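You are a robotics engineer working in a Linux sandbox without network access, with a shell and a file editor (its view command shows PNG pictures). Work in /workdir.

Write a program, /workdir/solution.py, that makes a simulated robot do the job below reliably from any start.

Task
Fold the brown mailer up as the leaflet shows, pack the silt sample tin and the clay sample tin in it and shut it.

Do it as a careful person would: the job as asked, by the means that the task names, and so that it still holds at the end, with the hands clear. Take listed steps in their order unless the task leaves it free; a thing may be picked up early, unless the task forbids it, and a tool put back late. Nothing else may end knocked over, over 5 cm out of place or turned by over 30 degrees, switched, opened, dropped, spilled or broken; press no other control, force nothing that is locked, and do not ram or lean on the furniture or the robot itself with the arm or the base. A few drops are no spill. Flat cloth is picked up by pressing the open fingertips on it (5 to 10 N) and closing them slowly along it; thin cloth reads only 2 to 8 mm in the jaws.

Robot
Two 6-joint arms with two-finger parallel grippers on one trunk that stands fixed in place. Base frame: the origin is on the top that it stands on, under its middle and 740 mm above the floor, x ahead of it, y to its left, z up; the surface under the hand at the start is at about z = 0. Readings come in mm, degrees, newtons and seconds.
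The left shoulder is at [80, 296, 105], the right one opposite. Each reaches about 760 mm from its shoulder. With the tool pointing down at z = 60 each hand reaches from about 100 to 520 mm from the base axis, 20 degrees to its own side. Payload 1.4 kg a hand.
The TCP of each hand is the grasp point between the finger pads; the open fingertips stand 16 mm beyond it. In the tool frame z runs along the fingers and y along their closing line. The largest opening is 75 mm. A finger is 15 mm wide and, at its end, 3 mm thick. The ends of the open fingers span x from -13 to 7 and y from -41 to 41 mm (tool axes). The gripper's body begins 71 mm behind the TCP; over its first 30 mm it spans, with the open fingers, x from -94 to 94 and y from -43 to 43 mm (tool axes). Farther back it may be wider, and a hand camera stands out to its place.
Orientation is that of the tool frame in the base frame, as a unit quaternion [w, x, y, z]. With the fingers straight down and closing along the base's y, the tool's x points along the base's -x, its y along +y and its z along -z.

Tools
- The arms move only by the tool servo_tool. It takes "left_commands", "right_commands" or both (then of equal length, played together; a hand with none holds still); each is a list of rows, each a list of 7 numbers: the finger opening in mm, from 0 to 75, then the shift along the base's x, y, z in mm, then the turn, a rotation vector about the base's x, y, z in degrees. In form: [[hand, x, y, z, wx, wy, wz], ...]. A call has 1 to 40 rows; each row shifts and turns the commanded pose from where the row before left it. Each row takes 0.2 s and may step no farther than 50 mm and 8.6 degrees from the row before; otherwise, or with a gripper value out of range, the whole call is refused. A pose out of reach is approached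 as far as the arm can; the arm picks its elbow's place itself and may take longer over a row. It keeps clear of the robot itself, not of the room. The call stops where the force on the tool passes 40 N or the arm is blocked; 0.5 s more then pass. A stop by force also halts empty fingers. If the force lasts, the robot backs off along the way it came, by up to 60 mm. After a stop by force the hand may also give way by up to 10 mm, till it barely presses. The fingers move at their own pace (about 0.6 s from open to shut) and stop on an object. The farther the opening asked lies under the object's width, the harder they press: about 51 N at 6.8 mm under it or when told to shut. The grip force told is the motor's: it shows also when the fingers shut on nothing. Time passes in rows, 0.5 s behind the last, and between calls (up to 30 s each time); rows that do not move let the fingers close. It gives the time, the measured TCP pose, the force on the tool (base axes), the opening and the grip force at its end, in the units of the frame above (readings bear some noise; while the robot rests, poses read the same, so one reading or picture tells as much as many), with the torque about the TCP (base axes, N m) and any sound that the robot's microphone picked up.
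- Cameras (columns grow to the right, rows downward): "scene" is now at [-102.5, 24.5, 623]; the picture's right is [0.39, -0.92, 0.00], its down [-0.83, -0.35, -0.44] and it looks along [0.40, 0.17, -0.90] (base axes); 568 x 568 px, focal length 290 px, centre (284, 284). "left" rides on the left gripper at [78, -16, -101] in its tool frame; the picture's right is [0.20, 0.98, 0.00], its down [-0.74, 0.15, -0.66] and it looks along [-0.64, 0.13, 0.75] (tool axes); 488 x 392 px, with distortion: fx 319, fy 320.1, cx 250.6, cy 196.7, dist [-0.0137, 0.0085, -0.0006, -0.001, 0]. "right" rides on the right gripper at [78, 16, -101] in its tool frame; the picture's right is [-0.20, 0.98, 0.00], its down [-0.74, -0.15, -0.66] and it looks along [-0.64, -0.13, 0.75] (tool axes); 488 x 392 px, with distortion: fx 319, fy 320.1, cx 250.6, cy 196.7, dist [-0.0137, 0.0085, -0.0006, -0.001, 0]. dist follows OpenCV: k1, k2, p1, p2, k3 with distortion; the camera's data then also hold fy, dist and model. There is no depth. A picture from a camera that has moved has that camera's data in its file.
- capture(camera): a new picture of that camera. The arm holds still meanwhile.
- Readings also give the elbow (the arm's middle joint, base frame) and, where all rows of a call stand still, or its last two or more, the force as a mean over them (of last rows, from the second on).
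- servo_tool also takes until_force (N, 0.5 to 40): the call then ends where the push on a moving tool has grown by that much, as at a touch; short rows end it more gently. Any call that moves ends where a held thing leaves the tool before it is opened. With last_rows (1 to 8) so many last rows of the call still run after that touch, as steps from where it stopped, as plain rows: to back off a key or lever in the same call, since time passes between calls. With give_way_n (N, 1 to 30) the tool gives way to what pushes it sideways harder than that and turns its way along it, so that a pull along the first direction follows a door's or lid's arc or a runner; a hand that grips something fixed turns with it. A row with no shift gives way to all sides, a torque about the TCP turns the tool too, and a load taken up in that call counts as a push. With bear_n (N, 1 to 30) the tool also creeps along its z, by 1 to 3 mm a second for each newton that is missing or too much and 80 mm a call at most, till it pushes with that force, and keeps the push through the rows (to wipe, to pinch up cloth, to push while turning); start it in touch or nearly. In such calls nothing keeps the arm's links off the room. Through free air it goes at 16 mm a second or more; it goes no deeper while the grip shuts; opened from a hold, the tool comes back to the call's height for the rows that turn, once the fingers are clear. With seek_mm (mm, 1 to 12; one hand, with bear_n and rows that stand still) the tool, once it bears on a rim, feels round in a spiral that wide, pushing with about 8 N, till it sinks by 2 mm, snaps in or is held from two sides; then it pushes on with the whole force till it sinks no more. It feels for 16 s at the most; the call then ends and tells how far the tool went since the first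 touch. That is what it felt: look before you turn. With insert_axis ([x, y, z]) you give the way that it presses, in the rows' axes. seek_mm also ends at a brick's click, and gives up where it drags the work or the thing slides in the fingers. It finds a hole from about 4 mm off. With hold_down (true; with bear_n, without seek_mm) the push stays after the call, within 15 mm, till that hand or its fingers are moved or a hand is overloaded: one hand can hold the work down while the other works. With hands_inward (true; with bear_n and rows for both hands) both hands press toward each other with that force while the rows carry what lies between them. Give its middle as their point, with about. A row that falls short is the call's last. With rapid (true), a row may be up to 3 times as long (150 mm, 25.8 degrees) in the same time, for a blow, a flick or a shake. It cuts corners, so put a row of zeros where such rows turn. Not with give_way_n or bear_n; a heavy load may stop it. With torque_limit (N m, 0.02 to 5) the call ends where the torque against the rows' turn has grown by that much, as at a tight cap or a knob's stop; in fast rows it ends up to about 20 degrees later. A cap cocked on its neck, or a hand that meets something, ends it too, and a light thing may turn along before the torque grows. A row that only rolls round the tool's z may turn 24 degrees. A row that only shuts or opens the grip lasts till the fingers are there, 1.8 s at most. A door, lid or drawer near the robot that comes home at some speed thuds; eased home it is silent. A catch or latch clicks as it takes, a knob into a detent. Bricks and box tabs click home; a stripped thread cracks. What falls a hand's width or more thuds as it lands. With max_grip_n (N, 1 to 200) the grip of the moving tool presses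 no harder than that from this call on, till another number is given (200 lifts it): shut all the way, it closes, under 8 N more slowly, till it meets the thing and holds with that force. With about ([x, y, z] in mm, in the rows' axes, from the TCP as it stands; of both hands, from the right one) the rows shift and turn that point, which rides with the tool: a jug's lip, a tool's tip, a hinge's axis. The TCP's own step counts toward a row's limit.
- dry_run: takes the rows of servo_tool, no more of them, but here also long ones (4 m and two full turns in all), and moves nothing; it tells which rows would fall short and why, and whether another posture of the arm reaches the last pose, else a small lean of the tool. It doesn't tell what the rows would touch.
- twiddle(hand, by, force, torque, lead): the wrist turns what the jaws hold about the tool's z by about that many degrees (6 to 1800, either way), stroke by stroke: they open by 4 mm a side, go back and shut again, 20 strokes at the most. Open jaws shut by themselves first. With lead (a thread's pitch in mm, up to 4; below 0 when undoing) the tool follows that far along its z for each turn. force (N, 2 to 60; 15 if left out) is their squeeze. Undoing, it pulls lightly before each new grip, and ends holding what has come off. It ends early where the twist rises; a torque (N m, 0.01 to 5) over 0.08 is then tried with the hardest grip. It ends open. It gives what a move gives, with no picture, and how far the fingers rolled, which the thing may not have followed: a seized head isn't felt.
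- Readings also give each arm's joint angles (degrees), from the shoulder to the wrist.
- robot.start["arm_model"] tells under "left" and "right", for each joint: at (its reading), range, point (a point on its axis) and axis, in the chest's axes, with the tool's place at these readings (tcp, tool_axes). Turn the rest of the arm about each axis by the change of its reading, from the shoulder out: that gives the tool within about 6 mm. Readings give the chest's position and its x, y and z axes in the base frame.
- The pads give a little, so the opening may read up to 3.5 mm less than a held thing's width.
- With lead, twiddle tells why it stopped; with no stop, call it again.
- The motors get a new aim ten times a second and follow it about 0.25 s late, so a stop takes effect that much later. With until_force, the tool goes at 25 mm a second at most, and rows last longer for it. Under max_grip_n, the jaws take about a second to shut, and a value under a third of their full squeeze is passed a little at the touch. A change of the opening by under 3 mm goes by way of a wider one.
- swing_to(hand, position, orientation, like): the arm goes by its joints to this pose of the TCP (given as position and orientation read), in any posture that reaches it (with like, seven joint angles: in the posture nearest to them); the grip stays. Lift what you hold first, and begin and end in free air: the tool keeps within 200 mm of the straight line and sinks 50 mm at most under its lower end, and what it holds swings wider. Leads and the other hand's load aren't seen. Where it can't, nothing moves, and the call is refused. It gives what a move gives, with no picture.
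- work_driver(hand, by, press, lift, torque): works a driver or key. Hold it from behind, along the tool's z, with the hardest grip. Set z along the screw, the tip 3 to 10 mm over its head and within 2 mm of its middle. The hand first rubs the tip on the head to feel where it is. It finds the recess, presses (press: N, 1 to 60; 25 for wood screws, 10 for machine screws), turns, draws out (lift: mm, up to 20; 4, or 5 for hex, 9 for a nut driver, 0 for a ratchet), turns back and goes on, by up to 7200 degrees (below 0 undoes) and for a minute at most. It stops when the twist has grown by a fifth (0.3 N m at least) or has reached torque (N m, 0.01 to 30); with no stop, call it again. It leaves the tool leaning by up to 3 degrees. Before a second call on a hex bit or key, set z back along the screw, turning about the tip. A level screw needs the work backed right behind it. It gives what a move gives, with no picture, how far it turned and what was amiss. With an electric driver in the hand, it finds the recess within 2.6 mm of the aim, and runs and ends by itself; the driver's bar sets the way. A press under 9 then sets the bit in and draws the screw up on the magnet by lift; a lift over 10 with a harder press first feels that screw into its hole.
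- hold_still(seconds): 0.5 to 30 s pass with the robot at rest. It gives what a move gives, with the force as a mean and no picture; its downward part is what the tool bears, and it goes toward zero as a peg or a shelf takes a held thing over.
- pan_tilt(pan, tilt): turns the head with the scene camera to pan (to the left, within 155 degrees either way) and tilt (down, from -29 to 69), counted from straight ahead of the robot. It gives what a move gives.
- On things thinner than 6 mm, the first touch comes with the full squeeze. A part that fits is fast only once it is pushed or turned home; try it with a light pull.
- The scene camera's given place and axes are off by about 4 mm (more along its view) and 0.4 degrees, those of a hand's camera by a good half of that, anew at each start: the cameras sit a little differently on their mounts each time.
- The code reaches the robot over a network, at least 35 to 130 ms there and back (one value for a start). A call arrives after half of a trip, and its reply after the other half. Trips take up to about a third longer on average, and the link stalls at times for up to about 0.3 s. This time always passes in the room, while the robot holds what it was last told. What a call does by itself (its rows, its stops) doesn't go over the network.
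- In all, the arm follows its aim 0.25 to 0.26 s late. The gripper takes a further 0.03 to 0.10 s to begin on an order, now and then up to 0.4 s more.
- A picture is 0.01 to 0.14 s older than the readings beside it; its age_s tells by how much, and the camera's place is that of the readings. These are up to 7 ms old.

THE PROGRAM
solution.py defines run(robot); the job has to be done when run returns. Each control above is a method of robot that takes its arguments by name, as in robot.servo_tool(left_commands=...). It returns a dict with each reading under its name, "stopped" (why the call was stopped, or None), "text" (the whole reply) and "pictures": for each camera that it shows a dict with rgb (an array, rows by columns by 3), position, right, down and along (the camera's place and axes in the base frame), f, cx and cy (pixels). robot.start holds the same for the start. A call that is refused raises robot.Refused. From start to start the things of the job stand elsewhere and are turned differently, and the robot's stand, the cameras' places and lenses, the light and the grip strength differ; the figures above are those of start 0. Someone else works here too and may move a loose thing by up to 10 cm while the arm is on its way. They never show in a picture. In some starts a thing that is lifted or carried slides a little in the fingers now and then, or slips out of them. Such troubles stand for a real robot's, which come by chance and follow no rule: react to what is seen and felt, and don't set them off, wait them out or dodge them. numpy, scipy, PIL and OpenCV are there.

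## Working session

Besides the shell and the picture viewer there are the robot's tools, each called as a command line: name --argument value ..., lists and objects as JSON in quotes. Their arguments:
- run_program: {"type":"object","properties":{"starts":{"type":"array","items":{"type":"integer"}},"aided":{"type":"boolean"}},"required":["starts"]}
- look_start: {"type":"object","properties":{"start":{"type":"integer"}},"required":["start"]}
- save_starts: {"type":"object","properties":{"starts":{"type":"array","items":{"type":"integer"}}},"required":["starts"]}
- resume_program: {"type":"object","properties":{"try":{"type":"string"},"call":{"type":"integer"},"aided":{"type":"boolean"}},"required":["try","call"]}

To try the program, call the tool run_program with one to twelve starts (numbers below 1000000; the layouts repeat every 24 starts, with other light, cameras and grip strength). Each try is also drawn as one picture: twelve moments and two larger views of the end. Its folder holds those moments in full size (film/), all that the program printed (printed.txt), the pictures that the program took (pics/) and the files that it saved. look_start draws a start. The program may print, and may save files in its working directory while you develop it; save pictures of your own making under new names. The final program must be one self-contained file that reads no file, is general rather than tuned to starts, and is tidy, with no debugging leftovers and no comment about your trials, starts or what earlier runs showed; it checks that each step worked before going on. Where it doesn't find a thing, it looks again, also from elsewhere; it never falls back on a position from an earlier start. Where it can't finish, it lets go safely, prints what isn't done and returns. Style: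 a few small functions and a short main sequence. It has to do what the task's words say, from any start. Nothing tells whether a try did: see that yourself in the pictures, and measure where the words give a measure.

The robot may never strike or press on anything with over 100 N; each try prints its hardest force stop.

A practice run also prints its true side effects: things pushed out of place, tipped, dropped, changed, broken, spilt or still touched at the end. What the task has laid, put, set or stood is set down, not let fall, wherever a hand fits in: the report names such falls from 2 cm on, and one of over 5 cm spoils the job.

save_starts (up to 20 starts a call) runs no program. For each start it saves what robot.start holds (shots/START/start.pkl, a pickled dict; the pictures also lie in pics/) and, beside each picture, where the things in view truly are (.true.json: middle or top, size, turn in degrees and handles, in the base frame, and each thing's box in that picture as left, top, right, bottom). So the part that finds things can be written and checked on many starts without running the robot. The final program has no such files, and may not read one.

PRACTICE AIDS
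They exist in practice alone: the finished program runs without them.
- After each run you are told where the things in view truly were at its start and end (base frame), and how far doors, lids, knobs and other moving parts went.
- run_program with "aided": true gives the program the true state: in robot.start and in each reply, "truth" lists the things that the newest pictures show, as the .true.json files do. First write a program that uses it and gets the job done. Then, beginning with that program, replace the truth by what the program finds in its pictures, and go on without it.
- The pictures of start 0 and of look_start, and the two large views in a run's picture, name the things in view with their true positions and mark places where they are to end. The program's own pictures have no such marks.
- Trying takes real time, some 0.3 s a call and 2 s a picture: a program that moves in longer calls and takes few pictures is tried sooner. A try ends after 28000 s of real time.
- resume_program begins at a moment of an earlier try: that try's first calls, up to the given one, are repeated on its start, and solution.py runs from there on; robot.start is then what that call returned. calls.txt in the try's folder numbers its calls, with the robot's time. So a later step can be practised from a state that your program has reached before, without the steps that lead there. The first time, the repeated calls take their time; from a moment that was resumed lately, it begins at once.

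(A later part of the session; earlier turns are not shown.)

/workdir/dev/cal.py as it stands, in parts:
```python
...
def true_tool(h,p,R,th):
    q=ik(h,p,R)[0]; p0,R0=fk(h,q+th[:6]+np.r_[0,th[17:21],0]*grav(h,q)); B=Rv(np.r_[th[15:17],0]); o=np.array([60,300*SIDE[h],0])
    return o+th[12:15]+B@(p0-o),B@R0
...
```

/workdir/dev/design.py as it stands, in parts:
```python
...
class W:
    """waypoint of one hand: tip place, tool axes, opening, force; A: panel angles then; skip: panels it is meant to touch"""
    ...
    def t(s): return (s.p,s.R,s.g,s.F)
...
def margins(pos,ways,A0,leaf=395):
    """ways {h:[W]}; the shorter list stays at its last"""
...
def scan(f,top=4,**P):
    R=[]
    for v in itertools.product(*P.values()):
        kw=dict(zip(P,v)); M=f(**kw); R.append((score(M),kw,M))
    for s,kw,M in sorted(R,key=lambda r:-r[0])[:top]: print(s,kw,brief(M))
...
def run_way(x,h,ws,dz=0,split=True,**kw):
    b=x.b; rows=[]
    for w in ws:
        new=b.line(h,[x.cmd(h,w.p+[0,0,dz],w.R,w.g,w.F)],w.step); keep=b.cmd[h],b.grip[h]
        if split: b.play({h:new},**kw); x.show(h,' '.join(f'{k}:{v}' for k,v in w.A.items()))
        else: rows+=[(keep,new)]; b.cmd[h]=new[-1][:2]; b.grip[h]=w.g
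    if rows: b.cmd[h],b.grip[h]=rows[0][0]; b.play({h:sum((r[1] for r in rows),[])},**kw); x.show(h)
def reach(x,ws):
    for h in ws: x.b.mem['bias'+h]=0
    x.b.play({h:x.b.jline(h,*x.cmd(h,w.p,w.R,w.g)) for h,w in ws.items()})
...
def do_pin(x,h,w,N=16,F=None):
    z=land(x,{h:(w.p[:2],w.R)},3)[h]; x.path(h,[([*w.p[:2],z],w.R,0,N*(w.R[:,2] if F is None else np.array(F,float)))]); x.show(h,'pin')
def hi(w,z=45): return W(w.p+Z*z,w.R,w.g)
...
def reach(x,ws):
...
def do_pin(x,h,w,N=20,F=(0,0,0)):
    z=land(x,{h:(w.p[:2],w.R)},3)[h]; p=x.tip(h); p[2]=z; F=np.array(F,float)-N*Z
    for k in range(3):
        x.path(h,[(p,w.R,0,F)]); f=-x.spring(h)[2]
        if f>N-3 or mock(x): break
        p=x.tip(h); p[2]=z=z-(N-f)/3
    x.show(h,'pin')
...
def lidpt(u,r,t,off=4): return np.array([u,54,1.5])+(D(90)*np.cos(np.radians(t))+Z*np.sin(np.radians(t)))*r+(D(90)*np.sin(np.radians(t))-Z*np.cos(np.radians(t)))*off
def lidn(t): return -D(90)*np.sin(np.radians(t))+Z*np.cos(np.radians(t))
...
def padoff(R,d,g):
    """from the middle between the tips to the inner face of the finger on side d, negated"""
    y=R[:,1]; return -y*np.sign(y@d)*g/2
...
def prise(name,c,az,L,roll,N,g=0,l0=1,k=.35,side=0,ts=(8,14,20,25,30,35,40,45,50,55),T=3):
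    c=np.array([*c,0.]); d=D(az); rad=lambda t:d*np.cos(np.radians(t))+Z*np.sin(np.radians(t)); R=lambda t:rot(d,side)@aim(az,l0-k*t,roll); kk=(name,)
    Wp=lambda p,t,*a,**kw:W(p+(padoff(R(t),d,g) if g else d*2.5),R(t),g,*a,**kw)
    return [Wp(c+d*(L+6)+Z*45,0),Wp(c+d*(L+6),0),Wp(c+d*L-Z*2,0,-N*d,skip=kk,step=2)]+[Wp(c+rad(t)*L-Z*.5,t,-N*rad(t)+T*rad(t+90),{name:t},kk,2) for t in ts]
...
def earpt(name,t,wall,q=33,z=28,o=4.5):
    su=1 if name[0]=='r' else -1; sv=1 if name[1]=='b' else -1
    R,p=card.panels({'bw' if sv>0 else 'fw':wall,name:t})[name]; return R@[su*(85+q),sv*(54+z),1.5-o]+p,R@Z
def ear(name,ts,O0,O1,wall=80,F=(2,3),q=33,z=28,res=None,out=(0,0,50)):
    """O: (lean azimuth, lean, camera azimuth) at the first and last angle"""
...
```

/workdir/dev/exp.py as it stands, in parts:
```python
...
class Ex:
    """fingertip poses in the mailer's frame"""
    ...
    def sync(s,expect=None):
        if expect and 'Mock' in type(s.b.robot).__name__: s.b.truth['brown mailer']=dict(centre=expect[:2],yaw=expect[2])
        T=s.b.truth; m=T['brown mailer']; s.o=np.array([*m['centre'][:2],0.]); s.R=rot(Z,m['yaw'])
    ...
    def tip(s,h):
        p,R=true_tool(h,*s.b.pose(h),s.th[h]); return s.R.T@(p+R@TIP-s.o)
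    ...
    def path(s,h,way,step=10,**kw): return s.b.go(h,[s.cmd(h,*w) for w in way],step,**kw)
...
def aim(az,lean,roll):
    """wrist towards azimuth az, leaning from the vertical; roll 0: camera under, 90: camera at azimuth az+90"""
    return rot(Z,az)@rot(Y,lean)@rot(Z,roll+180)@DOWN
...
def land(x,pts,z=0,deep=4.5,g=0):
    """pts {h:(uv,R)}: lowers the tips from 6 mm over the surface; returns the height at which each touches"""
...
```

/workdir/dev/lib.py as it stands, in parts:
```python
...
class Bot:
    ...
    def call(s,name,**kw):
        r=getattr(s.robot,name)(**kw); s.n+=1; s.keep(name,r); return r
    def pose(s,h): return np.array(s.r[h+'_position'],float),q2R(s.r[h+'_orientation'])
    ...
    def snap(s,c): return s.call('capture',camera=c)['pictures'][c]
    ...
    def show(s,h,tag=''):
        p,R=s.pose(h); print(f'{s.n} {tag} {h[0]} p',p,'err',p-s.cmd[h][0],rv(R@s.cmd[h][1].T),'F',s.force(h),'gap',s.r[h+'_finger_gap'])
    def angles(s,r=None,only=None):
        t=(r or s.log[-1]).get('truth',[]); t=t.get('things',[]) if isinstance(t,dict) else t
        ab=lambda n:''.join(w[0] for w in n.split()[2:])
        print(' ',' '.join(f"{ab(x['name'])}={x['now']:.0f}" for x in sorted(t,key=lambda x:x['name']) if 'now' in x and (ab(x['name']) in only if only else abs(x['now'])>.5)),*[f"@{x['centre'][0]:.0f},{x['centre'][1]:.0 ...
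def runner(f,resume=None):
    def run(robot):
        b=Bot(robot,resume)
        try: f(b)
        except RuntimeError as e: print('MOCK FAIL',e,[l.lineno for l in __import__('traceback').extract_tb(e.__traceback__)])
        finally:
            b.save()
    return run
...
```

resume_program --try "046_start18" --call 177 --aided true

```text
start 18: the program ran to its end; ended at 487 s after 29 calls; force stops 0; side effects: mailer left inner is still touched; picture: runs/047_start18/film.png
truly, at the start (base frame, mm): brown mailer middle [149.0, 2.0, 2.0], turned -61.0 degrees; silt sample tin middle [273.0, 283.0, 12.0], turned -64.0 degrees; brown mailer inside top [152.0, 4.0, 3.0], turned -61.0 degrees; clay sample tin middle [274.0, -199.0, 12.0], turned -17.0 degrees; brown mailer tuck flap middle [357.0, 117.0, 2.0], turned to -0.0 degrees (shut 90.0, open 0.0); brown mailer left lid wing middle [244.0, 165.0, 2.0], turned to 0.0 degrees (shut 90.0, open 0.0); brown mailer right inner wall middle [234.0, -153.0, 2.0], turned to 0.0 degrees (shut 90.0, open 0.0); brown mailer lid middle [290.0, 80.0, 2.0], turned to -0.0 degrees (shut 90.0, open 0.0); brown mailer right wall top middle [220.0, -126.0, 2.0], turned to 0.0 degrees (shut 90.0, open 0.0); mailer leaflet middle [522.0, 22.0, 133.0], turned -93.0 degrees; brown mailer right back ear middle [271.0, -54.0, 2.0], turned to 0.0 degrees (shut 90.0, open 0.0); brown mailer right outer wall middle [205.0, -99.0, 2.0], turned to -0.0 degrees (shut 90.0, open 0.0); brown mailer left back ear middle [167.0, 136.0, 2.0], turned to 0.0 degrees (shut 90.0, open 0.0); brown mailer right lid wing middle [338.0, -5.0, 2.0], turned to 0.0 degrees (shut 90.0, open 0.0); brown mailer back wall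 middle [220.0, 42.0, 2.0], turned to -0.0 degrees (shut 90.0, open 0.0); brown mailer right front ear middle [131.0, -131.0, 2.0], turned to -0.0 degrees (shut 90.0, open 0.0)
truly, at the end (base frame, mm): brown mailer middle [161.0, 30.0, 2.0], turned -87.0 degrees; brown mailer inside top [165.0, 30.0, 3.0], turned -87.0 degrees; brown mailer left inner wall middle [153.0, 206.0, 1.0], turned to 1.0 degrees (shut 90.0, open 0.0); brown mailer left wall top middle [154.0, 176.0, 1.0], turned to -0.9 degrees (shut 90.0, open 0.0); brown mailer left outer wall middle [156.0, 145.0, 2.0], turned to -0.0 degrees (shut 90.0, open 0.0); brown mailer right back ear middle [204.0, -58.0, 33.0], turned to 79.3 degrees (shut 90.0, open 0.0); brown mailer right wall top middle [169.0, -117.0, 2.0], turned to -0.0 degrees (shut 90.0, open 0.0); brown mailer left back ear middle [218.0, 141.0, 27.0], turned to -1.1 degrees (shut 90.0, open 0.0); brown mailer right outer wall middle [167.0, -86.0, 2.0], turned to 0.0 degrees (shut 90.0, open 0.0); brown mailer right inner wall middle [170.0, -147.0, 2.0], turned to 0.0 degrees (shut 90.0, open 0.0); brown mailer right lid wing middle [240.0, -62.0, 108.0], turned to 26.8 degrees (shut 90.0, open 0.0); brown mailer right front ear middle [122.0, -58.0, 35.0], turned to 88.9 degrees (shut 90.0, open 0.0); brown mailer left front ear middle [91.0, 135.0, 25.0], turned to 0.0 degrees (shut 90.0, open 0.0); brown mailer left lid wing middle [232.0, 129.0, 108.0], turned to 21.6 degrees (shut 90.0, open 0.0); brown mailer back wall middle [223.0, 32.0, 28.0], turned to 74.5 degrees (shut 90.0, open 0.0); brown mailer lid middle [243.0, 33.0, 105.0], turned to 0.9 degrees (shut 90.0, open 0.0)
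truly, parts that move: brown mailer tuck flap turns from 90 (shut) to 0 (open) degrees: -0 at the start, -0 to 13.8 on the way, 13.8 at the end; brown mailer left lid wing turns from 90 (shut) to 0 (open) degrees: 0 at the start, 0 to 21.7 on the way, 21.6 at the end; brown mailer right inner wall turns from 90 (shut) to 0 (open) degrees: 0 at the start, 0 to 0 on the way, 0 at the end; brown mailer lid turns from 90 (shut) to 0 (open) degrees: -0 at the start, -0 to 14 on the way, 0.9 at the end; brown mailer right wall top turns from 90 (shut) to 0 (open) degrees: 0 at the start, -0.1 to 0 on the way, -0 at the end; brown mailer right back ear turns from 90 (shut) to 0 (open) degrees: 0 at the start, -1.2 to 133.8 on the way, 79.3 at the end; brown mailer right outer wall turns from 90 (shut) to 0 (open) degrees: -0 at the start, -0.1 to -0 on the way, 0 at the end; brown mailer left back ear turns from 90 (shut) to 0 (open) degrees: 0 at the start, -9.2 to 0.1 on the way, -1.1 at the end
179  r [121.4 -78.7  24.1] F [-3.1  2.3 -5. ]  fw=74 rbe=-1 rfe=0 @162,30,2 -87 t0
180 rfe:0 r [120.2 -66.9  25.9] F [-0.7  1.5  1.9]  fw=75 rbe=-1 rfe=6 @162,30,2 -87 t0
181 rfe:25 r [118.8 -53.9  30. ] F [-2.   1.8  0.5]  fw=84 rbe=-1 rfe=15 @162,30,3 -87 t1
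182 rfe:50 r [113.6 -42.7  32.7] F [-3.8  1.4 -1.1]  fw=85 rbe=-1 rfe=31 @162,30,3 -87 t1
183 rfe:75 r [102.9 -37.   34.4] F [-4.   1.9 -0.1]  fw=85 rbe=-1 rfe=51 @162,30,4 -87 t1
184 rfe:100 r [ 95.  -35.2  32.4] F [-4.6  0.2  3.4]  fw=84 rbe=-1 rfe=96 @162,30,3 -87 t1
185 rfe:120 r [ 88.8 -39.7  30.7] F [-6.   0.5  0.8]  fw=81 rbe=-1 rfe=130 @162,30,2 -87 t0
186 rfe:140 r [ 86.2 -50.1  27.3] F [-8.6  1.3 -2.1]  fw=68 rbe=-1 rfe=144 @162,30,2 -87 t0
187  r [ 64.7 -45.2  33.7] F [-3.6  0.7 -1.9]  fw=64 rbe=-1 rfe=150 @161,30,2 -87 t0
188  r [103.6 -39.   85.2] F [-1.6  1.4 -1.9]  fw=64 rbe=-1 rfe=89 @161,30,2 -87 t0
190  r [120.2  67.3  27.9] F [-10.3  -3.4 -11.6]  bw=83 rbe=-1 rfe=89 @161,30,2 -87 t0
191 rbe:0 r [120.5  54.9  27.9] F [-6.9 -4.8 -9. ]  bw=83 rbe=11 rfe=89 @161,30,2 -87 t0
192 rbe:30 r [118.3  39.2  29.8] F [-11.6  -4.1 -12.1]  bw=90 rbe=31 rfe=89 @161,30,2 -87 t0
193 rbe:60 r [106.9  26.2  32.8] F [-13.4  -2.5 -14.6]  bw=90 rbe=58 rfe=89 @161,30,2 -87 t0
194 rbe:90 r [89.5 21.3 36.1] F [-15.3  -0.1 -16. ]  bw=88 rbe=89 rfe=89 @161,30,2 -87 t0
195  r [89.3 21.2 36.3] F [-14.8  -0.1 -15.8]  bw=88 rbe=89 rfe=89 @161,30,2 -87 t0
196  r [146.   38.3  60.5] F [ -9.4  -0.4 -11. ]  bw=83 rbe=52 rfe=89 @161,30,2 -87 t0
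198  r [123.   37.6  29. ] F [ -5.3  11.1 -13.9]  bw=84 rbe=56 rfe=89 @161,30,2 -87 t0
199 rbe:45 r [111.6  30.7  30.5] F [ -5.    8.2 -10.9]  bw=84 rbe=72 rfe=89 @161,30,2 -87 t0
200 rbe:70 r [98.1 22.9 34.2] F [ -5.7  10.  -12.8]  bw=85 rbe=88 rfe=89 @161,30,2 -87 t0
201 rbe:95 r [85.  20.4 34.2] F [-4.9  7.2 -8.4]  bw=86 rbe=103 rfe=89 @161,30,2 -87 t0
202 rbe:120 r [73.  22.7 33.4] F [-5.6  8.6 -9.4]  bw=81 rbe=118 rfe=89 @161,30,2 -87 t0
203 rbe:140 r [62.2 31.5 34.3] F [-5.1  8.3 -8.2]  bw=75 fw=64 rbe=133 rfe=89 @161,30,2 -87 t0
204  r [61.8 31.8 34.6] F [-4.8  8.  -7.6]  bw=75 fw=64 rbe=134 rfe=89 @161,30,2 -87 t0
205  r [135.6  17.1  61. ] F [-1.7  2.8 -1.4]  bw=74 rbe=79 rfe=89 @161,30,2 -87 t0
  bw=74 lbe=-1 liw=1 llw=22 lwt=-1 l=1 rbe=79 rfe=89 rlw=27 @161,30,2 -87 t0
```

```bash
cd /workdir; cat >> dev/design.py <<'E'
def rollway(s,v,l,c,side=(0,0),g=42,t0=20,l0=None):
    """second stroke of a side: up, over and down between the jaws; l: lean to the front; c: camera azimuth"""
    n='r' if s>0 else 'l'; k=(n+'ow',n+'wt',n+'iw'); m=np.array([s,1,1]); l0=l if l0 is None else l0
    R=lambda t:rot(Y,s*np.interp(t,[60,160],side))@aim(-90,np.interp(t,[60,120],[l0,l]),c+90); A=lambda o,t:{k[0]:o,k[1]:t/2,k[2]:t/2}
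    rad=lambda t:np.array([np.cos(np.radians(t)),0,np.sin(np.radians(t))]); Wp=lambda p,t,*a,**kw:W(p*m+padoff(R(t),-s*X,g),R(t),g,*a,**kw); c0=np.array([88.3,v,1.5]); c1=np.array([87,v,59.])
    e=lambda t:c0+rad(t)*114+[5,0,-16]
    w=[Wp(e(t0)+[15,0,40],0,A=A(t0,0)),Wp(e(t0)+[12,0,0],0,step=12)]
    w+=[Wp(e(t),t,rad(t+90)*m*1.5-rad(t)*m*f,A(t,0),k,6) for t,f in((t0,2),(38,2),(55,1.5),(72,0),(90,0))]
    w+=[Wp(c1+rad(t)*r+rad(t-90)*4,t,rad(t+90)*m*3,A(90,t-90),k,5) for t,r in((115,36),(140,32),(160,28))]
    w+=[W([84*s,v,z],R(180),gg,[0,0,-f],A(90,t),k+(n+'fe',n+'be'),4) for z,gg,f,t in((50,g,3,110),(32,g,3,140),(22,g*.6,2,160),(18,0,0,180))]
    return w
E
cat > /tmp/s.py <<'E'
import sys; sys.path.insert(0,'/workdir/dev')
from design import *
A={'bw':82,'rlw':27,'llw':22,'fw':78,'tf':14,'rfe':85,'rbe':85}
c=int(sys.argv[1])
def g(x0,y0,yaw,l,v):
    w=rollway(1,v,l,c); return margins((x0,y0,yaw),{'right':[w[i] for i in(1,4,6,9,12)]},A)
scan(g,top=6,x0=(200,240,280),y0=(-30,30,80),yaw=(-120,-90,-60),l=(15,30) if c>0 else (25,38),v=(-10,))
E
(python3 /tmp/s.py 90 >/tmp/a & python3 /tmp/s.py -90 >/tmp/b; wait; cat /tmp/a /tmp/b) | sed "s/'//g"
```

```text
2 {x0: 200, y0: 80, yaw: -90, l: 15, v: -10} jr=(12,0,5) cr=(1,4,fw,[-44,-12,-34]) sr=(22,0)
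2 {x0: 240, y0: 30, yaw: -120, l: 15, v: -10} jr=(13,2,3) cr=(1,4,fw,[-44,-12,-34]) sr=(22,0)
2 {x0: 240, y0: 80, yaw: -120, l: 15, v: -10} jr=(11,2,3) cr=(1,4,fw,[-44,-12,-34]) sr=(5,0)
2 {x0: 280, y0: 30, yaw: -120, l: 15, v: -10} jr=(15,2,3) cr=(1,4,fw,[-44,-12,-34])
2 {x0: 280, y0: 80, yaw: -120, l: 15, v: -10} jr=(12,2,3) cr=(1,4,fw,[-44,-12,-34])
0 {x0: 200, y0: 80, yaw: -90, l: 30, v: -10} jr=(22,0,2) cr=(0,4,fw,[-36,-12,-22]) sr=(1,0)
32 {x0: 200, y0: 30, yaw: -60, l: 38, v: -10} cr=(16,4,fw,[6,33,-46])
32 {x0: 200, y0: 80, yaw: -60, l: 38, v: -10} cr=(16,4,fw,[6,33,-46])
32 {x0: 240, y0: -30, yaw: -60, l: 38, v: -10} cr=(16,4,fw,[6,33,-46])
32 {x0: 240, y0: 30, yaw: -60, l: 38, v: -10} cr=(16,4,fw,[6,33,-46])
32 {x0: 240, y0: 80, yaw: -90, l: 38, v: -10} cr=(16,4,fw,[6,33,-46])
32 {x0: 240, y0: 80, yaw: -60, l: 38, v: -10} cr=(16,4,fw,[6,33,-46])
```

```bash
cd /workdir; cat >> dev/design.py <<'E'
MX=np.diag([-1.,1,1])
def mir(w):
    if isinstance(w,list): return [mir(a) for a in w]
    sw=lambda n:n if len(n)<3 else {'r':'l','l':'r'}[n[0]]+n[1:]
    return W(MX@w.p,MX@w.R@np.diag([1,-1,1.]),w.g,None if w.F is None else MX@w.F,{sw(k):v for k,v in w.A.items()},tuple(map(sw,w.skip)),w.step)
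def O(a,l,c): return aim(a,l,c-a)
def lift(x,h,z=90):
    p=x.tip(h); R=x.R.T@true_tool(h,*x.b.pose(h),x.th[h])[1]; g=x.b.grip[h]; x.path(h,[(p+Z*4,R,g),([*p[:2],z],R,g)],15)
def carry(x,h,goal,u=30):
    R=O(0,0,0 if h=='right' else 180); p=np.array([u,-54,26.]); Rg=x.R.T@rot(Z,goal[2]); og=x.R.T@(np.array([*goal[:2],0])-x.o)
    reach(x,{h:W(p+[0,-8,55],R,62)}); x.path(h,[(p+[0,-8,0],R,62),(p,R,20),(p,R,0),(p,R,0),(p,R,0)],12); x.show(h)
    x.path(h,[(og+Rg@p,Rg@R,0)],12); x.show(h); x.path(h,[(og+Rg@p,Rg@R,40)]*3+[(og+Rg@p+Z*55,Rg@R,40)],15); x.b.snap('scene'); x.sync(goal); x.b.angles()
E
cat > /tmp/s.py <<'E'
import sys; sys.path.insert(0,'/workdir/dev')
from design import *
A={'bw':82,'rlw':27,'llw':22,'fw':78,'tf':14,'rfe':85,'rbe':85,'lfe':85,'lbe':85}
def g(x0,y0):
    w=rollway(1,-10,38,-90); return margins((x0,y0,-90),{'right':[w[i] for i in(1,4,6,9,12)]},A)
scan(g,top=6,x0=(240,260,280),y0=(0,30))
def g(u,v,a,l,c):
    w=rollway(1,-10,38,-90); return margins((270,0,-90),{'right':[w[i] for i in(4,9,12)],'left':[W([u,v,3],O(a,l,c))]},A)
scan(g,top=5,u=(-20,20),v=(0,),a=(180,210),l=(10,25),c=(180,210,240,270))
def g(l,c):
    return margins((270,0,-90),{'right':prise('row',(88.3,0),0,113.7,c,7,ts=(20,45))},A)
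scan(g,top=5,l=(0,),c=(90,-90))
def g(u,r,a,l,c):
    return margins((270,0,-90),{'right':[W(lidpt(u,r,t,o),O(a,l,c),A={'bw':t},skip=('l','rlw','bw')[:3*(o<9)]) for t,o in((72,16),(95,4))]},A)
scan(g,top=5,u=(78,),r=(45,),a=(0,20),l=(35,50),c=(-150,-120,-90,-60))
E
python3 /tmp/s.py | sed "s/'//g"
```

```text
32 {x0: 280, y0: 30} jr=(23,0,2) cr=(16,4,fw,[6,33,-46])
23 {x0: 280, y0: 0} jr=(20,0,2) cr=(16,4,fw,[6,33,-46]) sr=(23,0)
20 {x0: 260, y0: 30} jr=(22,0,2) cr=(16,4,fw,[6,33,-46]) sr=(20,0)
9 {x0: 240, y0: 30} jr=(20,0,2) cr=(16,4,fw,[6,33,-46]) sr=(9,0)
7 {x0: 260, y0: 0} jr=(19,0,2) cr=(16,4,fw,[6,33,-46]) sr=(7,0)
-7 {x0: 240, y0: 0} jr=(18,0,2) cr=(16,4,fw,[6,33,-46]) sr=(-7,0)
5 {u: -20, v: 0, a: 210, l: 25, c: 210} cr=(16,2,fw,[6,33,-46]) arm=(17,2,left,tf) cl=(4,2,l,[-94,43,-62]) sb=(5,2)
-2 {u: 20, v: 0, a: 210, l: 25, c: 240} cr=(16,2,fw,[6,33,-46]) arm=(0,2,left,tf) cl=(-1,2,l,[-94,26,-85]) sb=(2,1)
-4 {u: -20, v: 0, a: 210, l: 25, c: 240} cr=(16,2,fw,[6,33,-46]) arm=(-4,0,left,tf) cl=(-1,2,l,[-94,26,-85])
-5 {u: -20, v: 0, a: 180, l: 25, c: 180} cr=(16,2,fw,[6,33,-46]) arm=(-5,2,left,tf) cl=(19,2,l,[7,43,-62]) sb=(20,1)
-8 {u: 20, v: 0, a: 180, l: 25, c: 180} cr=(16,2,fw,[6,33,-46]) arm=(-1,2,left,tf) cl=(1,1,riw,[-45,20,-46]) sb=(-8,1)
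10 {l: 0, c: -90} jr=(12,4,3) cr=(5,4,rlw,[-52,43,-62]) arm=(21,4,right,tf)
-51.0 {l: 0, c: 90} jr=(-34,1,5) cr=(19,2,riw,[-27,-7,-10])
-15 {u: 78, r: 45, a: 0, l: 35, c: -60} cr=(-1,0,rlw,[-27,34,-62]) leaf=(-15,0)
-20 {u: 78, r: 45, a: 0, l: 35, c: -150} cr=(-10,1,tf,[86,18,-110]) leaf=(-14,0)
-21 {u: 78, r: 45, a: 0, l: 50, c: -60} cr=(-1,0,rlw,[-18,43,-62]) leaf=(-21,0)
-25 {u: 78, r: 45, a: 0, l: 35, c: -120} cr=(8,0,rlw,[6,7,-10]) leaf=(-25,0)
-25 {u: 78, r: 45, a: 0, l: 35, c: -90} cr=(-1,0,rlw,[6,24,-58]) leaf=(-25,0)
```

```bash
cd /workdir; cat > /tmp/s.py <<'E'
import sys; sys.path.insert(0,'/workdir/dev')
from design import *
A={'bw':82,'rlw':27,'llw':22,'fw':85,'tf':14,'rfe':85,'rbe':85,'lfe':85,'lbe':85}
def g(x0,y0,yaw,l,c):
    w=rollway(1,-10,38,-90); return margins((x0,y0,yaw),{'right':[w[i] for i in(1,9,12)],'left':[W([-35,-54,26],O(180,l,c),3,skip=('fw',))]},A)
scan(g,top=6,x0=(200,240,280),y0=(-30,10,50),yaw=(-90,-75,-60),l=(10,30),c=(int(sys.argv[1]),))
E
(python3 /tmp/s.py 180 >/tmp/a & python3 /tmp/s.py 0 >/tmp/b; wait; cat /tmp/a /tmp/b) | sed "s/'//g"
```

```text
22 {x0: 200, y0: -30, yaw: -60, l: 30, c: 180} cr=(11,2,fw,[6,12,-40]) cl=(23,2,lfe,[6,-2,-34])
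22 {x0: 240, y0: -30, yaw: -60, l: 30, c: 180} cr=(11,2,fw,[6,12,-40]) cl=(23,2,lfe,[6,-2,-34])
22 {x0: 240, y0: 10, yaw: -60, l: 30, c: 180} cr=(11,2,fw,[6,12,-40]) cl=(23,2,lfe,[6,-2,-34]) sb=(24,2)
19 {x0: 200, y0: 10, yaw: -60, l: 30, c: 180} cr=(11,2,fw,[6,12,-40]) cl=(23,2,lfe,[6,-2,-34]) sb=(19,2)
18 {x0: 240, y0: 50, yaw: -60, l: 30, c: 180} cr=(11,2,fw,[6,12,-40]) cl=(23,2,lfe,[6,-2,-34]) sb=(18,2)
16 {x0: 280, y0: -30, yaw: -75, l: 30, c: 180} cr=(11,2,fw,[6,12,-40]) cl=(23,2,lfe,[6,-2,-34]) sb=(16,2)
-4.5 {x0: 280, y0: 50, yaw: -90, l: 30, c: 0} cr=(11,2,fw,[6,12,-40]) jl=(-3,0,5) cl=(-1,2,lfe,[-30,-2,-34]) sb=(20,2)
-15.0 {x0: 240, y0: 50, yaw: -90, l: 30, c: 0} jr=(23,0,2) cr=(11,2,fw,[6,12,-40]) jl=(-10,2,5) cl=(-1,2,lfe,[-30,-2,-34]) sr=(23,0) sb=(15,2)
-18.0 {x0: 280, y0: 50, yaw: -90, l: 10, c: 0} cr=(11,2,fw,[6,12,-40]) jl=(-12,2,5) cl=(6,2,lfe,[-40,2,-28]) sb=(6,2)
-19.5 {x0: 280, y0: 10, yaw: -90, l: 30, c: 0} jr=(21,0,2) cr=(11,2,fw,[6,12,-40]) jl=(-13,2,5) cl=(-1,2,lfe,[-30,-2,-34]) sb=(24,2)
-30.0 {x0: 240, y0: 50, yaw: -90, l: 10, c: 0} jr=(23,0,2) cr=(11,2,fw,[6,12,-40]) jl=(-20,2,5) cl=(6,2,lfe,[-40,2,-28]) sr=(23,0) sb=(3,2)
-30.0 {x0: 280, y0: 10, yaw: -90, l: 10, c: 0} jr=(21,0,2) cr=(11,2,fw,[6,12,-40]) jl=(-20,0,5) cl=(6,2,lfe,[-40,2,-28]) sb=(8,2)
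```

```bash
cd /workdir; cat >> dev/design.py <<'E'
def grab(x,h,goal,u=-35,N=15,l=30):
    R=O(180,l,180); p=np.array([u,-54,28.]); w=[W(p+[-10,-8,55],R,62),W(p+[0,-8,0],R,62),W(p,R,20),W(p,R,0)]
    if h=='right': w=mir(w)
    p,R=w[-1].p,w[-1].R; Rg=x.R.T@rot(Z,goal[2]); og=x.R.T@(np.array([*goal[:2],0])-x.o)
    reach(x,{h:w[0]}); x.path(h,[a.t() for a in w[1:]]+[w[-1].t()]*3,12); x.show(h)
    x.path(h,[(og+Rg@p,Rg@R,0)],12); x.path(h,[(og+Rg@p,Rg@R,0,-Z*N)],12); x.b.snap('scene'); x.sync(goal); x.show(h)
E
cat > solution.py <<'E'
import sys; sys.path.insert(0,'/workdir/dev')
from design import *
def main(b):
    x=Ex(b); x.only=['fw','bw','lfe','lbe']; h='left'
    lift(x,'left',60); pin=mir(W([-155,10,3],aim(180,20,90))); reach(x,{'right':hi(pin)}); do_pin(x,'right',pin,22); x.sync()
    k=dict(q=38,z=17)
    for ws in (ear('rfe',(0,35,70,100,120,135),(-20,25,30),(35,30,45),70,res=78,**k),ear('rbe',(0,45,90),(0,45,-110),(-15,45,-110),78,out=(30,0,30)),ear('rbe',(48,80,110,140),(-45,30,40),(-45,30,40),80,res=78,out=(30,-10,30),**k)):
        ws=mir(ws); reach(x,{h:ws[0]}); run_way(x,h,ws[1:-3]); b.call('hold_still',seconds=10); x.show(h); run_way(x,h,ws[-3:],0,False)
    b.snap('scene'); b.angles()
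    R=O(0,35,-120); ws=mir([W(lidpt(130,45,70,20)+Z*10,R),W(lidpt(78,45,70,16),R,step=12),W(lidpt(78,45,93,4),R,0,lidn(90)*3),W(lidpt(78,45,70,14),R),W(lidpt(130,45,70,20)+Z*10,R,step=12)])
    reach(x,{h:ws[0]}); run_way(x,h,ws[1:]); lift(x,'right',70)
    grab(x,'left',(230,-10,-60)); x.only=['fw','bw','rfe','rbe','row','rwt','riw']; h='right'
    ws=prise('row',(88.3,0),0,113.7,-90,7,ts=(8,16,24,32,40,48),T=1.5); reach(x,{h:ws[0]})
    z=land(x,{h:(ws[1].p[:2],ws[1].R)})[h]; run_way(x,h,ws[2:],z); x.path(h,[(ws[-1].p+[50,0,0],ws[-1].R)],8); x.show(h); b.snap('scene')
run=runner(main,('047_start18',206))
E
python3 dev/mock.py 047_start18 206
```

```text
  MOCK call 213 {'left': (-13.4, 21)}
  MOCK call 214 {'left': (-26.9, 4)}
  MOCK call 215 {'left': (-23.5, 0)}
  MOCK call 216 {'left': (-10.4, 0)} 
mock time 105 calls 262
```

```bash
cd /workdir; cat > /tmp/s.py <<'E'
import sys; sys.path.insert(0,'/workdir/dev')
from design import *
A={'bw':80,'rlw':27,'llw':22,'fw':75,'tf':14}
for t in eval(sys.argv[1]):
  def g(a,l,c):
    w=[W(earpt('rfe',t,75,38,17)[0],O(a,l,c),A={'rfe':t})]
    M=margins((161,30,-87),{'left':mir(w)},A); M['cl']=(M['cl'][0]+8,)+M['cl'][1:]; return M
  print(t); scan(g,top=4,a=(-90,-45,0,45,90),l=(10,25),c=range(-180,180,30))
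E
(python3 /tmp/s.py 0,60 >/tmp/a & python3 /tmp/s.py 100,140 >/tmp/b; wait; cat /tmp/a /tmp/b) | sed "s/'//g"
```

```text
0
20 {a: -90, l: 10, c: 90} cl=(10,0,lfe,[6,0,-10]) sl=(24,0)
19 {a: -90, l: 25, c: 90} cl=(10,0,lfe,[6,0,-10]) sl=(19,0)
18 {a: 0, l: 10, c: -90} cl=(9,0,lfe,[0,0,-10])
18 {a: 45, l: 10, c: 90} cl=(9,0,lfe,[-7,7,-10]) sl=(23,0)
60
22 {a: -45, l: 25, c: -120} jl=(18,0,2) cl=(11,0,lfe,[6,-7,-10])
22 {a: -45, l: 25, c: -90} jl=(22,0,2) cl=(11,0,lfe,[-7,-7,-10])
22 {a: 0, l: 25, c: -150} jl=(15,0,2) cl=(11,0,lfe,[6,-7,-10])
22 {a: 0, l: 25, c: -120} jl=(19,0,2) cl=(11,0,lfe,[6,-7,-10])
100
22 {a: 0, l: 25, c: 90} jl=(19,0,2) cl=(11,0,lfe,[-27,7,-10])
20 {a: -45, l: 25, c: -120} jl=(21,0,2) cl=(10,0,lfe,[6,-7,-10])
20 {a: -45, l: 25, c: -90} cl=(10,0,lfe,[6,-7,-10])
20 {a: -45, l: 25, c: -60} cl=(10,0,lfe,[-7,-7,-10])
140
24 {a: 0, l: 10, c: -30} cl=(12,0,lfe,[0,-7,-10])
24 {a: 45, l: 10, c: 0} cl=(12,0,lfe,[-7,-7,-10])
23 {a: 0, l: 25, c: -30} cl=(16,0,lfe,[-7,-7,-10]) sl=(23,0)
22 {a: 45, l: 10, c: 30} cl=(11,0,lfe,[-14,-7,-10])
```

```bash
cd /workdir; sed -i 's/(-20,25,30),(35,30,45)/(-45,10,-70),(20,15,-20)/' solution.py; python3 dev/mock.py 047_start18 206
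```

```text
  MOCK call 222 {'left': (2.5, 7)} 
mock time 100 calls 262
```

```bash
cd /workdir; sed -i "s/(0,45,-110),(-15,45,-110),78,out=(30,0,30)/(5,40,-110),(-10,40,-110),78,out=(15,0,30)/" solution.py; python3 dev/mock.py 047_start18 206
```

```text
  MOCK call 222 {'left': (2.5, 7)} 
mock time 100 calls 262
```

resume_program --try "047_start18" --call 206 --aided true

```text
start 18: the program ran to its end; ended at 521 s after 15 calls; force stops 0; side effects: mailer right inner is still touched; picture: runs/048_start18/film.png
truly, at the start (base frame, mm): brown mailer middle [149.0, 2.0, 2.0], turned -61.0 degrees; silt sample tin middle [273.0, 283.0, 12.0], turned -64.0 degrees; brown mailer inside top [152.0, 4.0, 3.0], turned -61.0 degrees; clay sample tin middle [274.0, -199.0, 12.0], turned -17.0 degrees; brown mailer tuck flap middle [357.0, 117.0, 2.0], turned to -0.0 degrees (shut 90.0, open 0.0); brown mailer left lid wing middle [244.0, 165.0, 2.0], turned to 0.0 degrees (shut 90.0, open 0.0); brown mailer right inner wall middle [234.0, -153.0, 2.0], turned to 0.0 degrees (shut 90.0, open 0.0); brown mailer lid middle [290.0, 80.0, 2.0], turned to -0.0 degrees (shut 90.0, open 0.0); brown mailer right wall top middle [220.0, -126.0, 2.0], turned to 0.0 degrees (shut 90.0, open 0.0); mailer leaflet middle [522.0, 22.0, 133.0], turned -93.0 degrees; brown mailer right back ear middle [271.0, -54.0, 2.0], turned to 0.0 degrees (shut 90.0, open 0.0); brown mailer right outer wall middle [205.0, -99.0, 2.0], turned to -0.0 degrees (shut 90.0, open 0.0); brown mailer left back ear middle [167.0, 136.0, 2.0], turned to 0.0 degrees (shut 90.0, open 0.0); brown mailer right lid wing middle [338.0, -5.0, 2.0], turned to 0.0 degrees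 (shut 90.0, open 0.0); brown mailer back wall middle [220.0, 42.0, 2.0], turned to -0.0 degrees (shut 90.0, open 0.0); brown mailer right front ear middle [131.0, -131.0, 2.0], turned to -0.0 degrees (shut 90.0, open 0.0)
truly, at the end (base frame, mm): brown mailer middle [161.0, 32.0, 2.0], turned -87.0 degrees; silt sample tin middle [273.0, 283.0, 12.0], turned -64.0 degrees; brown mailer inside top [165.0, 32.0, 3.0], turned -87.0 degrees; clay sample tin middle [274.0, -199.0, 12.0], turned -17.0 degrees; brown mailer right inner wall middle [169.0, -145.0, 1.0], turned to 1.0 degrees (shut 90.0, open 0.0); brown mailer right wall top middle [168.0, -114.0, 1.0], turned to -0.8 degrees (shut 90.0, open 0.0); brown mailer right outer wall middle [166.0, -84.0, 2.0], turned to -0.1 degrees (shut 90.0, open 0.0); brown mailer left front ear middle [84.0, 137.0, 20.0], turned to -1.4 degrees (shut 90.0, open 0.0); brown mailer left outer wall middle [155.0, 148.0, 2.0], turned to 0.9 degrees (shut 90.0, open 0.0); brown mailer left wall top middle [154.0, 179.0, 2.0], turned to -0.9 degrees (shut 90.0, open 0.0); brown mailer right back ear middle [204.0, -55.0, 33.0], turned to 79.2 degrees (shut 90.0, open 0.0); brown mailer left inner wall middle [152.0, 209.0, 3.0], turned to 0.9 degrees (shut 90.0, open 0.0); brown mailer left back ear middle [217.0, 144.0, 27.0], turned to -1.1 degrees (shut 90.0, open 0.0); brown mailer right front ear middle [111.0, -56.0, 37.0], turned to 88.8 degrees (shut 90.0, open 0.0); brown mailer front wall middle [89.0, 29.0, 22.0], turned to 47.4 degrees (shut 90.0, open 0.0); brown mailer left lid wing middle [231.0, 131.0, 108.0], turned to 21.5 degrees (shut 90.0, open 0.0)
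truly, parts that move: brown mailer tuck flap turns from 90 (shut) to 0 (open) degrees: -0 at the start, -0 to 13.8 on the way, 13.8 at the end; brown mailer left lid wing turns from 90 (shut) to 0 (open) degrees: 0 at the start, 0 to 21.6 on the way, 21.5 at the end; brown mailer right inner wall turns from 90 (shut) to 0 (open) degrees: 0 at the start, 0 to 1 on the way, 1 at the end; brown mailer lid turns from 90 (shut) to 0 (open) degrees: -0 at the start, -0 to 1.5 on the way, 0.9 at the end; brown mailer right wall top turns from 90 (shut) to 0 (open) degrees: 0 at the start, -0.8 to 0 on the way, -0.8 at the end; brown mailer right back ear turns from 90 (shut) to 0 (open) degrees: 0 at the start, -1.2 to 133.8 on the way, 79.2 at the end; brown mailer right outer wall turns from 90 (shut) to 0 (open) degrees: -0 at the start, -0.1 to -0 on the way, -0.1 at the end; brown mailer left back ear turns from 90 (shut) to 0 (open) degrees: 0 at the start, -1.2 to 0 on the way, -1.1 at the end
210 land 3.6 r [154.6   4.2   2.5] F [ -5.8  -1.8 -19.9]  lbe=-1 lfe=0 @161,32,2 -87 t0
211 pin r [156.1   4.4   1.6] F [ -0.2  -1.2 -25.9]  lbe=-1 lfe=0 @161,32,2 -87 t0
213  l [-128.8  -83.4   14.6] F [ 1.2  3.4 -7.3]  fw=22 lbe=-1 lfe=-2 @161,32,2 -87 t0
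214 lfe:0 l [-124.2  -62.2   16. ] F [0.6 0.8 2.6]  fw=45 lbe=-1 lfe=-3 @161,32,2 -87 t0
215 lfe:35 l [-115.5  -38.6   24.1] F [ 0.6 -0.1  3.4]  fw=47 lbe=-1 lfe=-1 @161,32,2 -87 t0
216 lfe:70 l [-97.3 -24.2  30.9] F [ 1.1 -0.3 -4. ]  fw=47 lbe=-1 lfe=-1 @161,32,2 -87 t0
217 lfe:100 l [-78.  -23.4  30.3] F [0.3 0.3 3.5]  fw=47 lbe=-1 lfe=-1 @161,32,2 -87 t0
218 lfe:120 l [-65.5 -28.   30.6] F [ 0.7 -0.5 -1.7]  bw=74 fw=47 lbe=-1 lfe=-1 @161,32,2 -87 t0
219 lfe:135 l [-56.9 -34.2  28.8] F [ 0.6 -0.6 -1.4]  bw=74 fw=47 lbe=-1 lfe=-1 @161,32,2 -87 t0
220  l [-56.  -34.6  29.3] F [ 0.7 -0.7 -2.8]  bw=74 fw=47 lbe=-1 lfe=-1 @161,32,2 -87 t0
   ! 221 None ["left hand out of reach, approached as far as the arm can: row 8 (row 8: the arm would meet the robot's body; short by 5.0 mm and 0.0 degrees)"]
MOCK FAIL blocked [84, 8, 46, 54]
```

```bash
cd /workdir; cat > /tmp/s.py <<'E'
import sys; sys.path.insert(0,'/workdir/dev')
from design import *
A={'bw':82,'rlw':27,'llw':22,'fw':90,'tf':14}
hold=[W([-35,-54,28],O(180,30,180),3,skip=('fw',))]
def tolerant(w): 
    for a in w: a.skip=a.skip+('rbe','rfe')
    return w
E1=ear('rbe',(0,45,90),(0,40,-110),(-15,40,-110),82,out=(20,0,30)); E2=ear('rbe',(48,95,140),(-45,30,40),(-45,30,40),82,res=78,out=(30,-10,30),q=38,z=20)
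E3=ear('rfe',(0,70,140),(-20,20,30),(30,25,45),90,res=78,q=38,z=20); w=rollway(1,-10,38,-90); P=prise('row',(88.3,0),0,113.7,-90,7,ts=(45,))
parts={'e1':[E1[i] for i in (0,2,4,7)],'e2':[E2[i] for i in (0,2,4)],'e3':[E3[i] for i in (1,3,4)],'pr':[P[1],P[3]],'ro':[w[i] for i in(1,9,12)]}
for x0 in eval(sys.argv[1]):
  for y0 in (-30,20):
    for yaw in (-90,-75,-60):
        o=[]
        for n,ws in parts.items():
            M=margins((x0,y0,yaw),{'right':tolerant(ws),'left':hold},A); k=min(M,key=lambda k:M[k][0]*{'j':1.5,'c':2}.get(k[0],1)); o.append(f'{n}:{k}={M[k][0]}')
        print(x0,y0,yaw,*o)
E
(python3 /tmp/s.py 175,200 >/tmp/a & python3 /tmp/s.py 225, >/tmp/b; wait; cat /tmp/a /tmp/b) | sed "s/'//g"
```

```text
175 -30 -90 e1:cr=-1 e2:sb=-4 e3:sr=-8 pr:sr=4 ro:sr=-26
175 -30 -75 e1:cr=-1 e2:sb=10 e3:arm=3 pr:cr=5 ro:sr=-36
175 -30 -60 e1:leaf=-48 e2:jr=-10 e3:arm=-6 pr:cr=5 ro:sr=13
175 20 -90 e1:cr=-1 e2:sb=-3 e3:sb=11 pr:arm=6 ro:sb=-10
175 20 -75 e1:cr=-1 e2:sb=6 e3:arm=8 pr:cr=5 ro:sr=-12
175 20 -60 e1:leaf=-44 e2:jr=2 e3:arm=-4 pr:cr=5 ro:cr=7
200 -30 -90 e1:cr=-1 e2:sb=0 e3:sb=11 pr:cr=5 ro:sr=-21
200 -30 -75 e1:leaf=-23 e2:jr=7 e3:arm=-1 pr:cr=5 ro:sr=-21
200 -30 -60 e1:leaf=-72 e2:jr=-14 e3:arm=-7 pr:cr=5 ro:cr=7
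200 20 -90 e1:cr=-1 e2:sb=0 e3:sb=11 pr:arm=9 ro:sr=-8
200 20 -75 e1:leaf=-18 e2:sb=9 e3:arm=4 pr:cr=5 ro:sb=-4
200 20 -60 e1:leaf=-69 e2:jr=-2 e3:arm=-6 pr:cr=5 ro:cr=7
225 -30 -90 e1:cr=-1 e2:sb=4 e3:arm=11 pr:cr=5 ro:sr=-17
225 -30 -75 e1:leaf=-47 e2:jr=3 e3:arm=-3 pr:cr=5 ro:sr=-1
225 -30 -60 e1:leaf=-96 e2:jr=-16 e3:jr=-7 pr:leaf=-8 ro:cr=7
225 20 -90 e1:cr=-1 e2:sb=5 e3:sb=11 pr:cr=5 ro:sr=-4
225 20 -75 e1:leaf=-43 e2:sb=12 e3:arm=1 pr:cr=5 ro:sb=1
225 20 -60 e1:leaf=-93 e2:jr=-5 e3:arm=-6 pr:leaf=-7 ro:cr=7
```

```bash
cd /workdir; cat > solution.py <<'E'
import sys; sys.path.insert(0,'/workdir/dev')
from design import *
def main(b):
    x=Ex(b); x.only=['fw','bw','rfe','rbe']; h='right'
    R=O(0,35,-120); ws=[W(lidpt(140,45,70,22)+Z*10,R),W(lidpt(78,45,70,16),R,step=12),W(lidpt(78,45,93,4),R,0,lidn(90)*3),W(lidpt(78,45,70,14),R),W(lidpt(140,45,70,20)+Z*10,R,step=12)]
    reach(x,{h:ws[0]}); run_way(x,h,ws[1:]); lift(x,'left',70); reach(x,{h:W([230,0,70],O(0,10,-90))})
    grab(x,'left',(230,-10,-60),u=-40); x.only=['fw','bw','rfe','rbe','row','rwt','riw']; h='right'
    ws=prise('row',(88.3,0),0,113.7,-90,7,ts=(8,16,24,32,40,48),T=1.5); reach(x,{h:ws[0]})
    z=land(x,{h:(ws[1].p[:2],ws[1].R)})[h]; run_way(x,h,ws[2:],z); x.path(h,[(ws[-1].p+[25,0,-20],ws[-1].R),(ws[-1].p+[55,0,-40],ws[-1].R)],8); x.show(h); b.snap('scene')
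run=runner(main,('047_start18',206))
E
python3 dev/mock.py 047_start18 206
```

```text
 
mock time 50 calls 231
```

resume_program --try "047_start18" --call 206 --aided true

```text
start 18: the program ran to its end; ended at 518 s after 15 calls; force stops 1, the hardest at 45 N; side effects: mailer front is still touched; clay tin is still touched; picture: runs/049_start18/film.png
truly, at the start (base frame, mm): brown mailer middle [149.0, 2.0, 2.0], turned -61.0 degrees; silt sample tin middle [273.0, 283.0, 12.0], turned -64.0 degrees; brown mailer inside top [152.0, 4.0, 3.0], turned -61.0 degrees; clay sample tin middle [274.0, -199.0, 12.0], turned -17.0 degrees; brown mailer tuck flap middle [357.0, 117.0, 2.0], turned to -0.0 degrees (shut 90.0, open 0.0); brown mailer left lid wing middle [244.0, 165.0, 2.0], turned to 0.0 degrees (shut 90.0, open 0.0); brown mailer right inner wall middle [234.0, -153.0, 2.0], turned to 0.0 degrees (shut 90.0, open 0.0); brown mailer lid middle [290.0, 80.0, 2.0], turned to -0.0 degrees (shut 90.0, open 0.0); brown mailer right wall top middle [220.0, -126.0, 2.0], turned to 0.0 degrees (shut 90.0, open 0.0); mailer leaflet middle [522.0, 22.0, 133.0], turned -93.0 degrees; brown mailer right back ear middle [271.0, -54.0, 2.0], turned to 0.0 degrees (shut 90.0, open 0.0); brown mailer right outer wall middle [205.0, -99.0, 2.0], turned to -0.0 degrees (shut 90.0, open 0.0); brown mailer left back ear middle [167.0, 136.0, 2.0], turned to 0.0 degrees (shut 90.0, open 0.0); brown mailer right lid wing middle [338.0, -5.0, 2.0], turned to 0.0 degrees (shut 90.0, open 0.0); brown mailer back wall middle [220.0, 42.0, 2.0], turned to -0.0 degrees (shut 90.0, open 0.0); brown mailer right front ear middle [131.0,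 -131.0, 2.0], turned to -0.0 degrees (shut 90.0, open 0.0)
truly, at the end (base frame, mm): brown mailer middle [231.0, -26.0, 2.0], turned -61.0 degrees; silt sample tin middle [273.0, 283.0, 12.0], turned -64.0 degrees; clay sample tin middle [324.0, -237.0, 12.0], turned -78.0 degrees; brown mailer right inner wall middle [317.0, -181.0, 2.0], turned to 0.0 degrees (shut 90.0, open 0.0); brown mailer left front ear middle [132.0, 43.0, 28.0], turned to 0.0 degrees (shut 90.0, open 0.0); brown mailer front wall middle [184.0, -52.0, 29.0], turned to 91.0 degrees (shut 90.0, open 0.0); brown mailer right wall top middle [302.0, -154.0, 2.0], turned to -0.0 degrees (shut 90.0, open 0.0); brown mailer left outer wall middle [175.0, 76.0, 2.0], turned to 0.3 degrees (shut 90.0, open 0.0); brown mailer right outer wall middle [288.0, -127.0, 2.0], turned to 0.1 degrees (shut 90.0, open 0.0); brown mailer left wall top middle [160.0, 103.0, 2.0], turned to -0.8 degrees (shut 90.0, open 0.0); brown mailer left back ear middle [231.0, 98.0, 27.0], turned to -1.0 degrees (shut 90.0, open 0.0); brown mailer back wall middle [283.0, 3.0, 29.0], turned to 78.7 degrees (shut 90.0, open 0.0); brown mailer right front ear middle [246.0, -115.0, 27.0], turned to 88.7 degrees (shut 90.0, open 0.0); brown mailer right back ear middle [306.0, -86.0, 32.0], turned to 79.0 degrees (shut 90.0, open 0.0); brown mailer left inner wall middle [145.0, 129.0, 2.0], turned to 0.8 degrees (shut 90.0, open 0.0); brown mailer left lid wing middle [244.0, 90.0, 109.0], turned to 21.8 degrees (shut 90.0, open 0.0)
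truly, parts that move: brown mailer tuck flap turns from 90 (shut) to 0 (open) degrees: -0 at the start, -0 to -0 on the way, -0 at the end; brown mailer left lid wing turns from 90 (shut) to 0 (open) degrees: 0 at the start, 0 to 21.8 on the way, 21.8 at the end; brown mailer right inner wall turns from 90 (shut) to 0 (open) degrees: 0 at the start, 0 to 0 on the way, 0 at the end; brown mailer lid turns from 90 (shut) to 0 (open) degrees: -0 at the start, -0 to 1.5 on the way, 0.7 at the end; brown mailer right wall top turns from 90 (shut) to 0 (open) degrees: 0 at the start, 0 to 0 on the way, -0 at the end; brown mailer right back ear turns from 90 (shut) to 0 (open) degrees: 0 at the start, 0 to 79.3 on the way, 79 at the end; brown mailer right outer wall turns from 90 (shut) to 0 (open) degrees: -0 at the start, -0.1 to 0.1 on the way, 0.1 at the end; brown mailer left back ear turns from 90 (shut) to 0 (open) degrees: 0 at the start, -1.1 to 0 on the way, -1 at the end
208  r [79.8 80.2 39.9] F [-2.  -2.4 -6.4]  bw=74 rbe=79 rfe=89 @162,29,2 -87 t0
209  r [80.8 50.  46. ] F [-0.1 -4.8 -3.3]  bw=93 rbe=79 rfe=89 @156,30,3 -89 t1
210  r [80.6 77.6 38.4] F [ 1.2 -2.1 -2.9]  bw=83 rbe=79 rfe=89 @156,30,2 -89 t0
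211  r [143.2  84.   44.5] F [-0.9 -2.5 -3.4]  bw=83 rbe=79 rfe=89 @156,30,2 -89 t0
  MOCK transit left 214 [  8.  207.3  -0.6 140.5] 1
215  l [-35.6 -52.5  31.4] F [ 1. -1. -6.]  bw=79 fw=89 rfe=89 @163,17,2 -86 t0
218  l [-50.4 -49.5  29.9] F [  0.4   0.3 -17.4]  bw=79 fw=91 rfe=89 @231,-26,2 -61 t0
   ! 221 stopped in row 3 (right hand): the force on the tool passed its limit at 45 N (the readings are from after the stop); the commanded pose is now the measured one ['stopped in row 3 (right hand): the force on the tool passed its limit at 45 N (the readings are from after the stop); the commanded pose is now the measured one']
MOCK FAIL blocked [84, 9, 77, 26, 54]
```

```bash
cd /workdir; cat > solution.py <<'E'
import sys; sys.path.insert(0,'/workdir/dev')
from design import *
def main(b):
    x=Ex(b); h='right'; b.snap('scene'); x.sync()
    T=lambda p:x.R.T@(np.array(p,float)-x.o); R=x.R.T@O(0,0,180); c=[324,-237]
    reach(x,{h:W(T([*c,60]),R,75)}); x.path(h,[(T([*c,8]),R,75)]+[(T([*c,8]),R,0)]*4+[(T([*c,30]),R,0),(T([330,-420,30]),R,0),(T([330,-420,8]),R,0)]+[(T([330,-420,8]),R,75)]*3+[(T([330,-420,70]),R,75)],15)
    x.only=['fw','bw','rfe','rbe','row','rwt','riw']
    ws=prise('row',(88.3,0),0,113.7,-90,7,ts=(8,16,24,32,40,48),T=1.5); reach(x,{h:ws[0]})
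    z=land(x,{h:(ws[1].p[:2],ws[1].R)})[h]; run_way(x,h,ws[2:],z); x.path(h,[(ws[-1].p+[25,0,-20],ws[-1].R),(ws[-1].p+[55,0,-40],ws[-1].R)],8); x.show(h); b.snap('scene')
run=runner(main,('049_start18',218))
E
python3 dev/mock.py 049_start18 218
```

```text
 
mock time 34 calls 234
```

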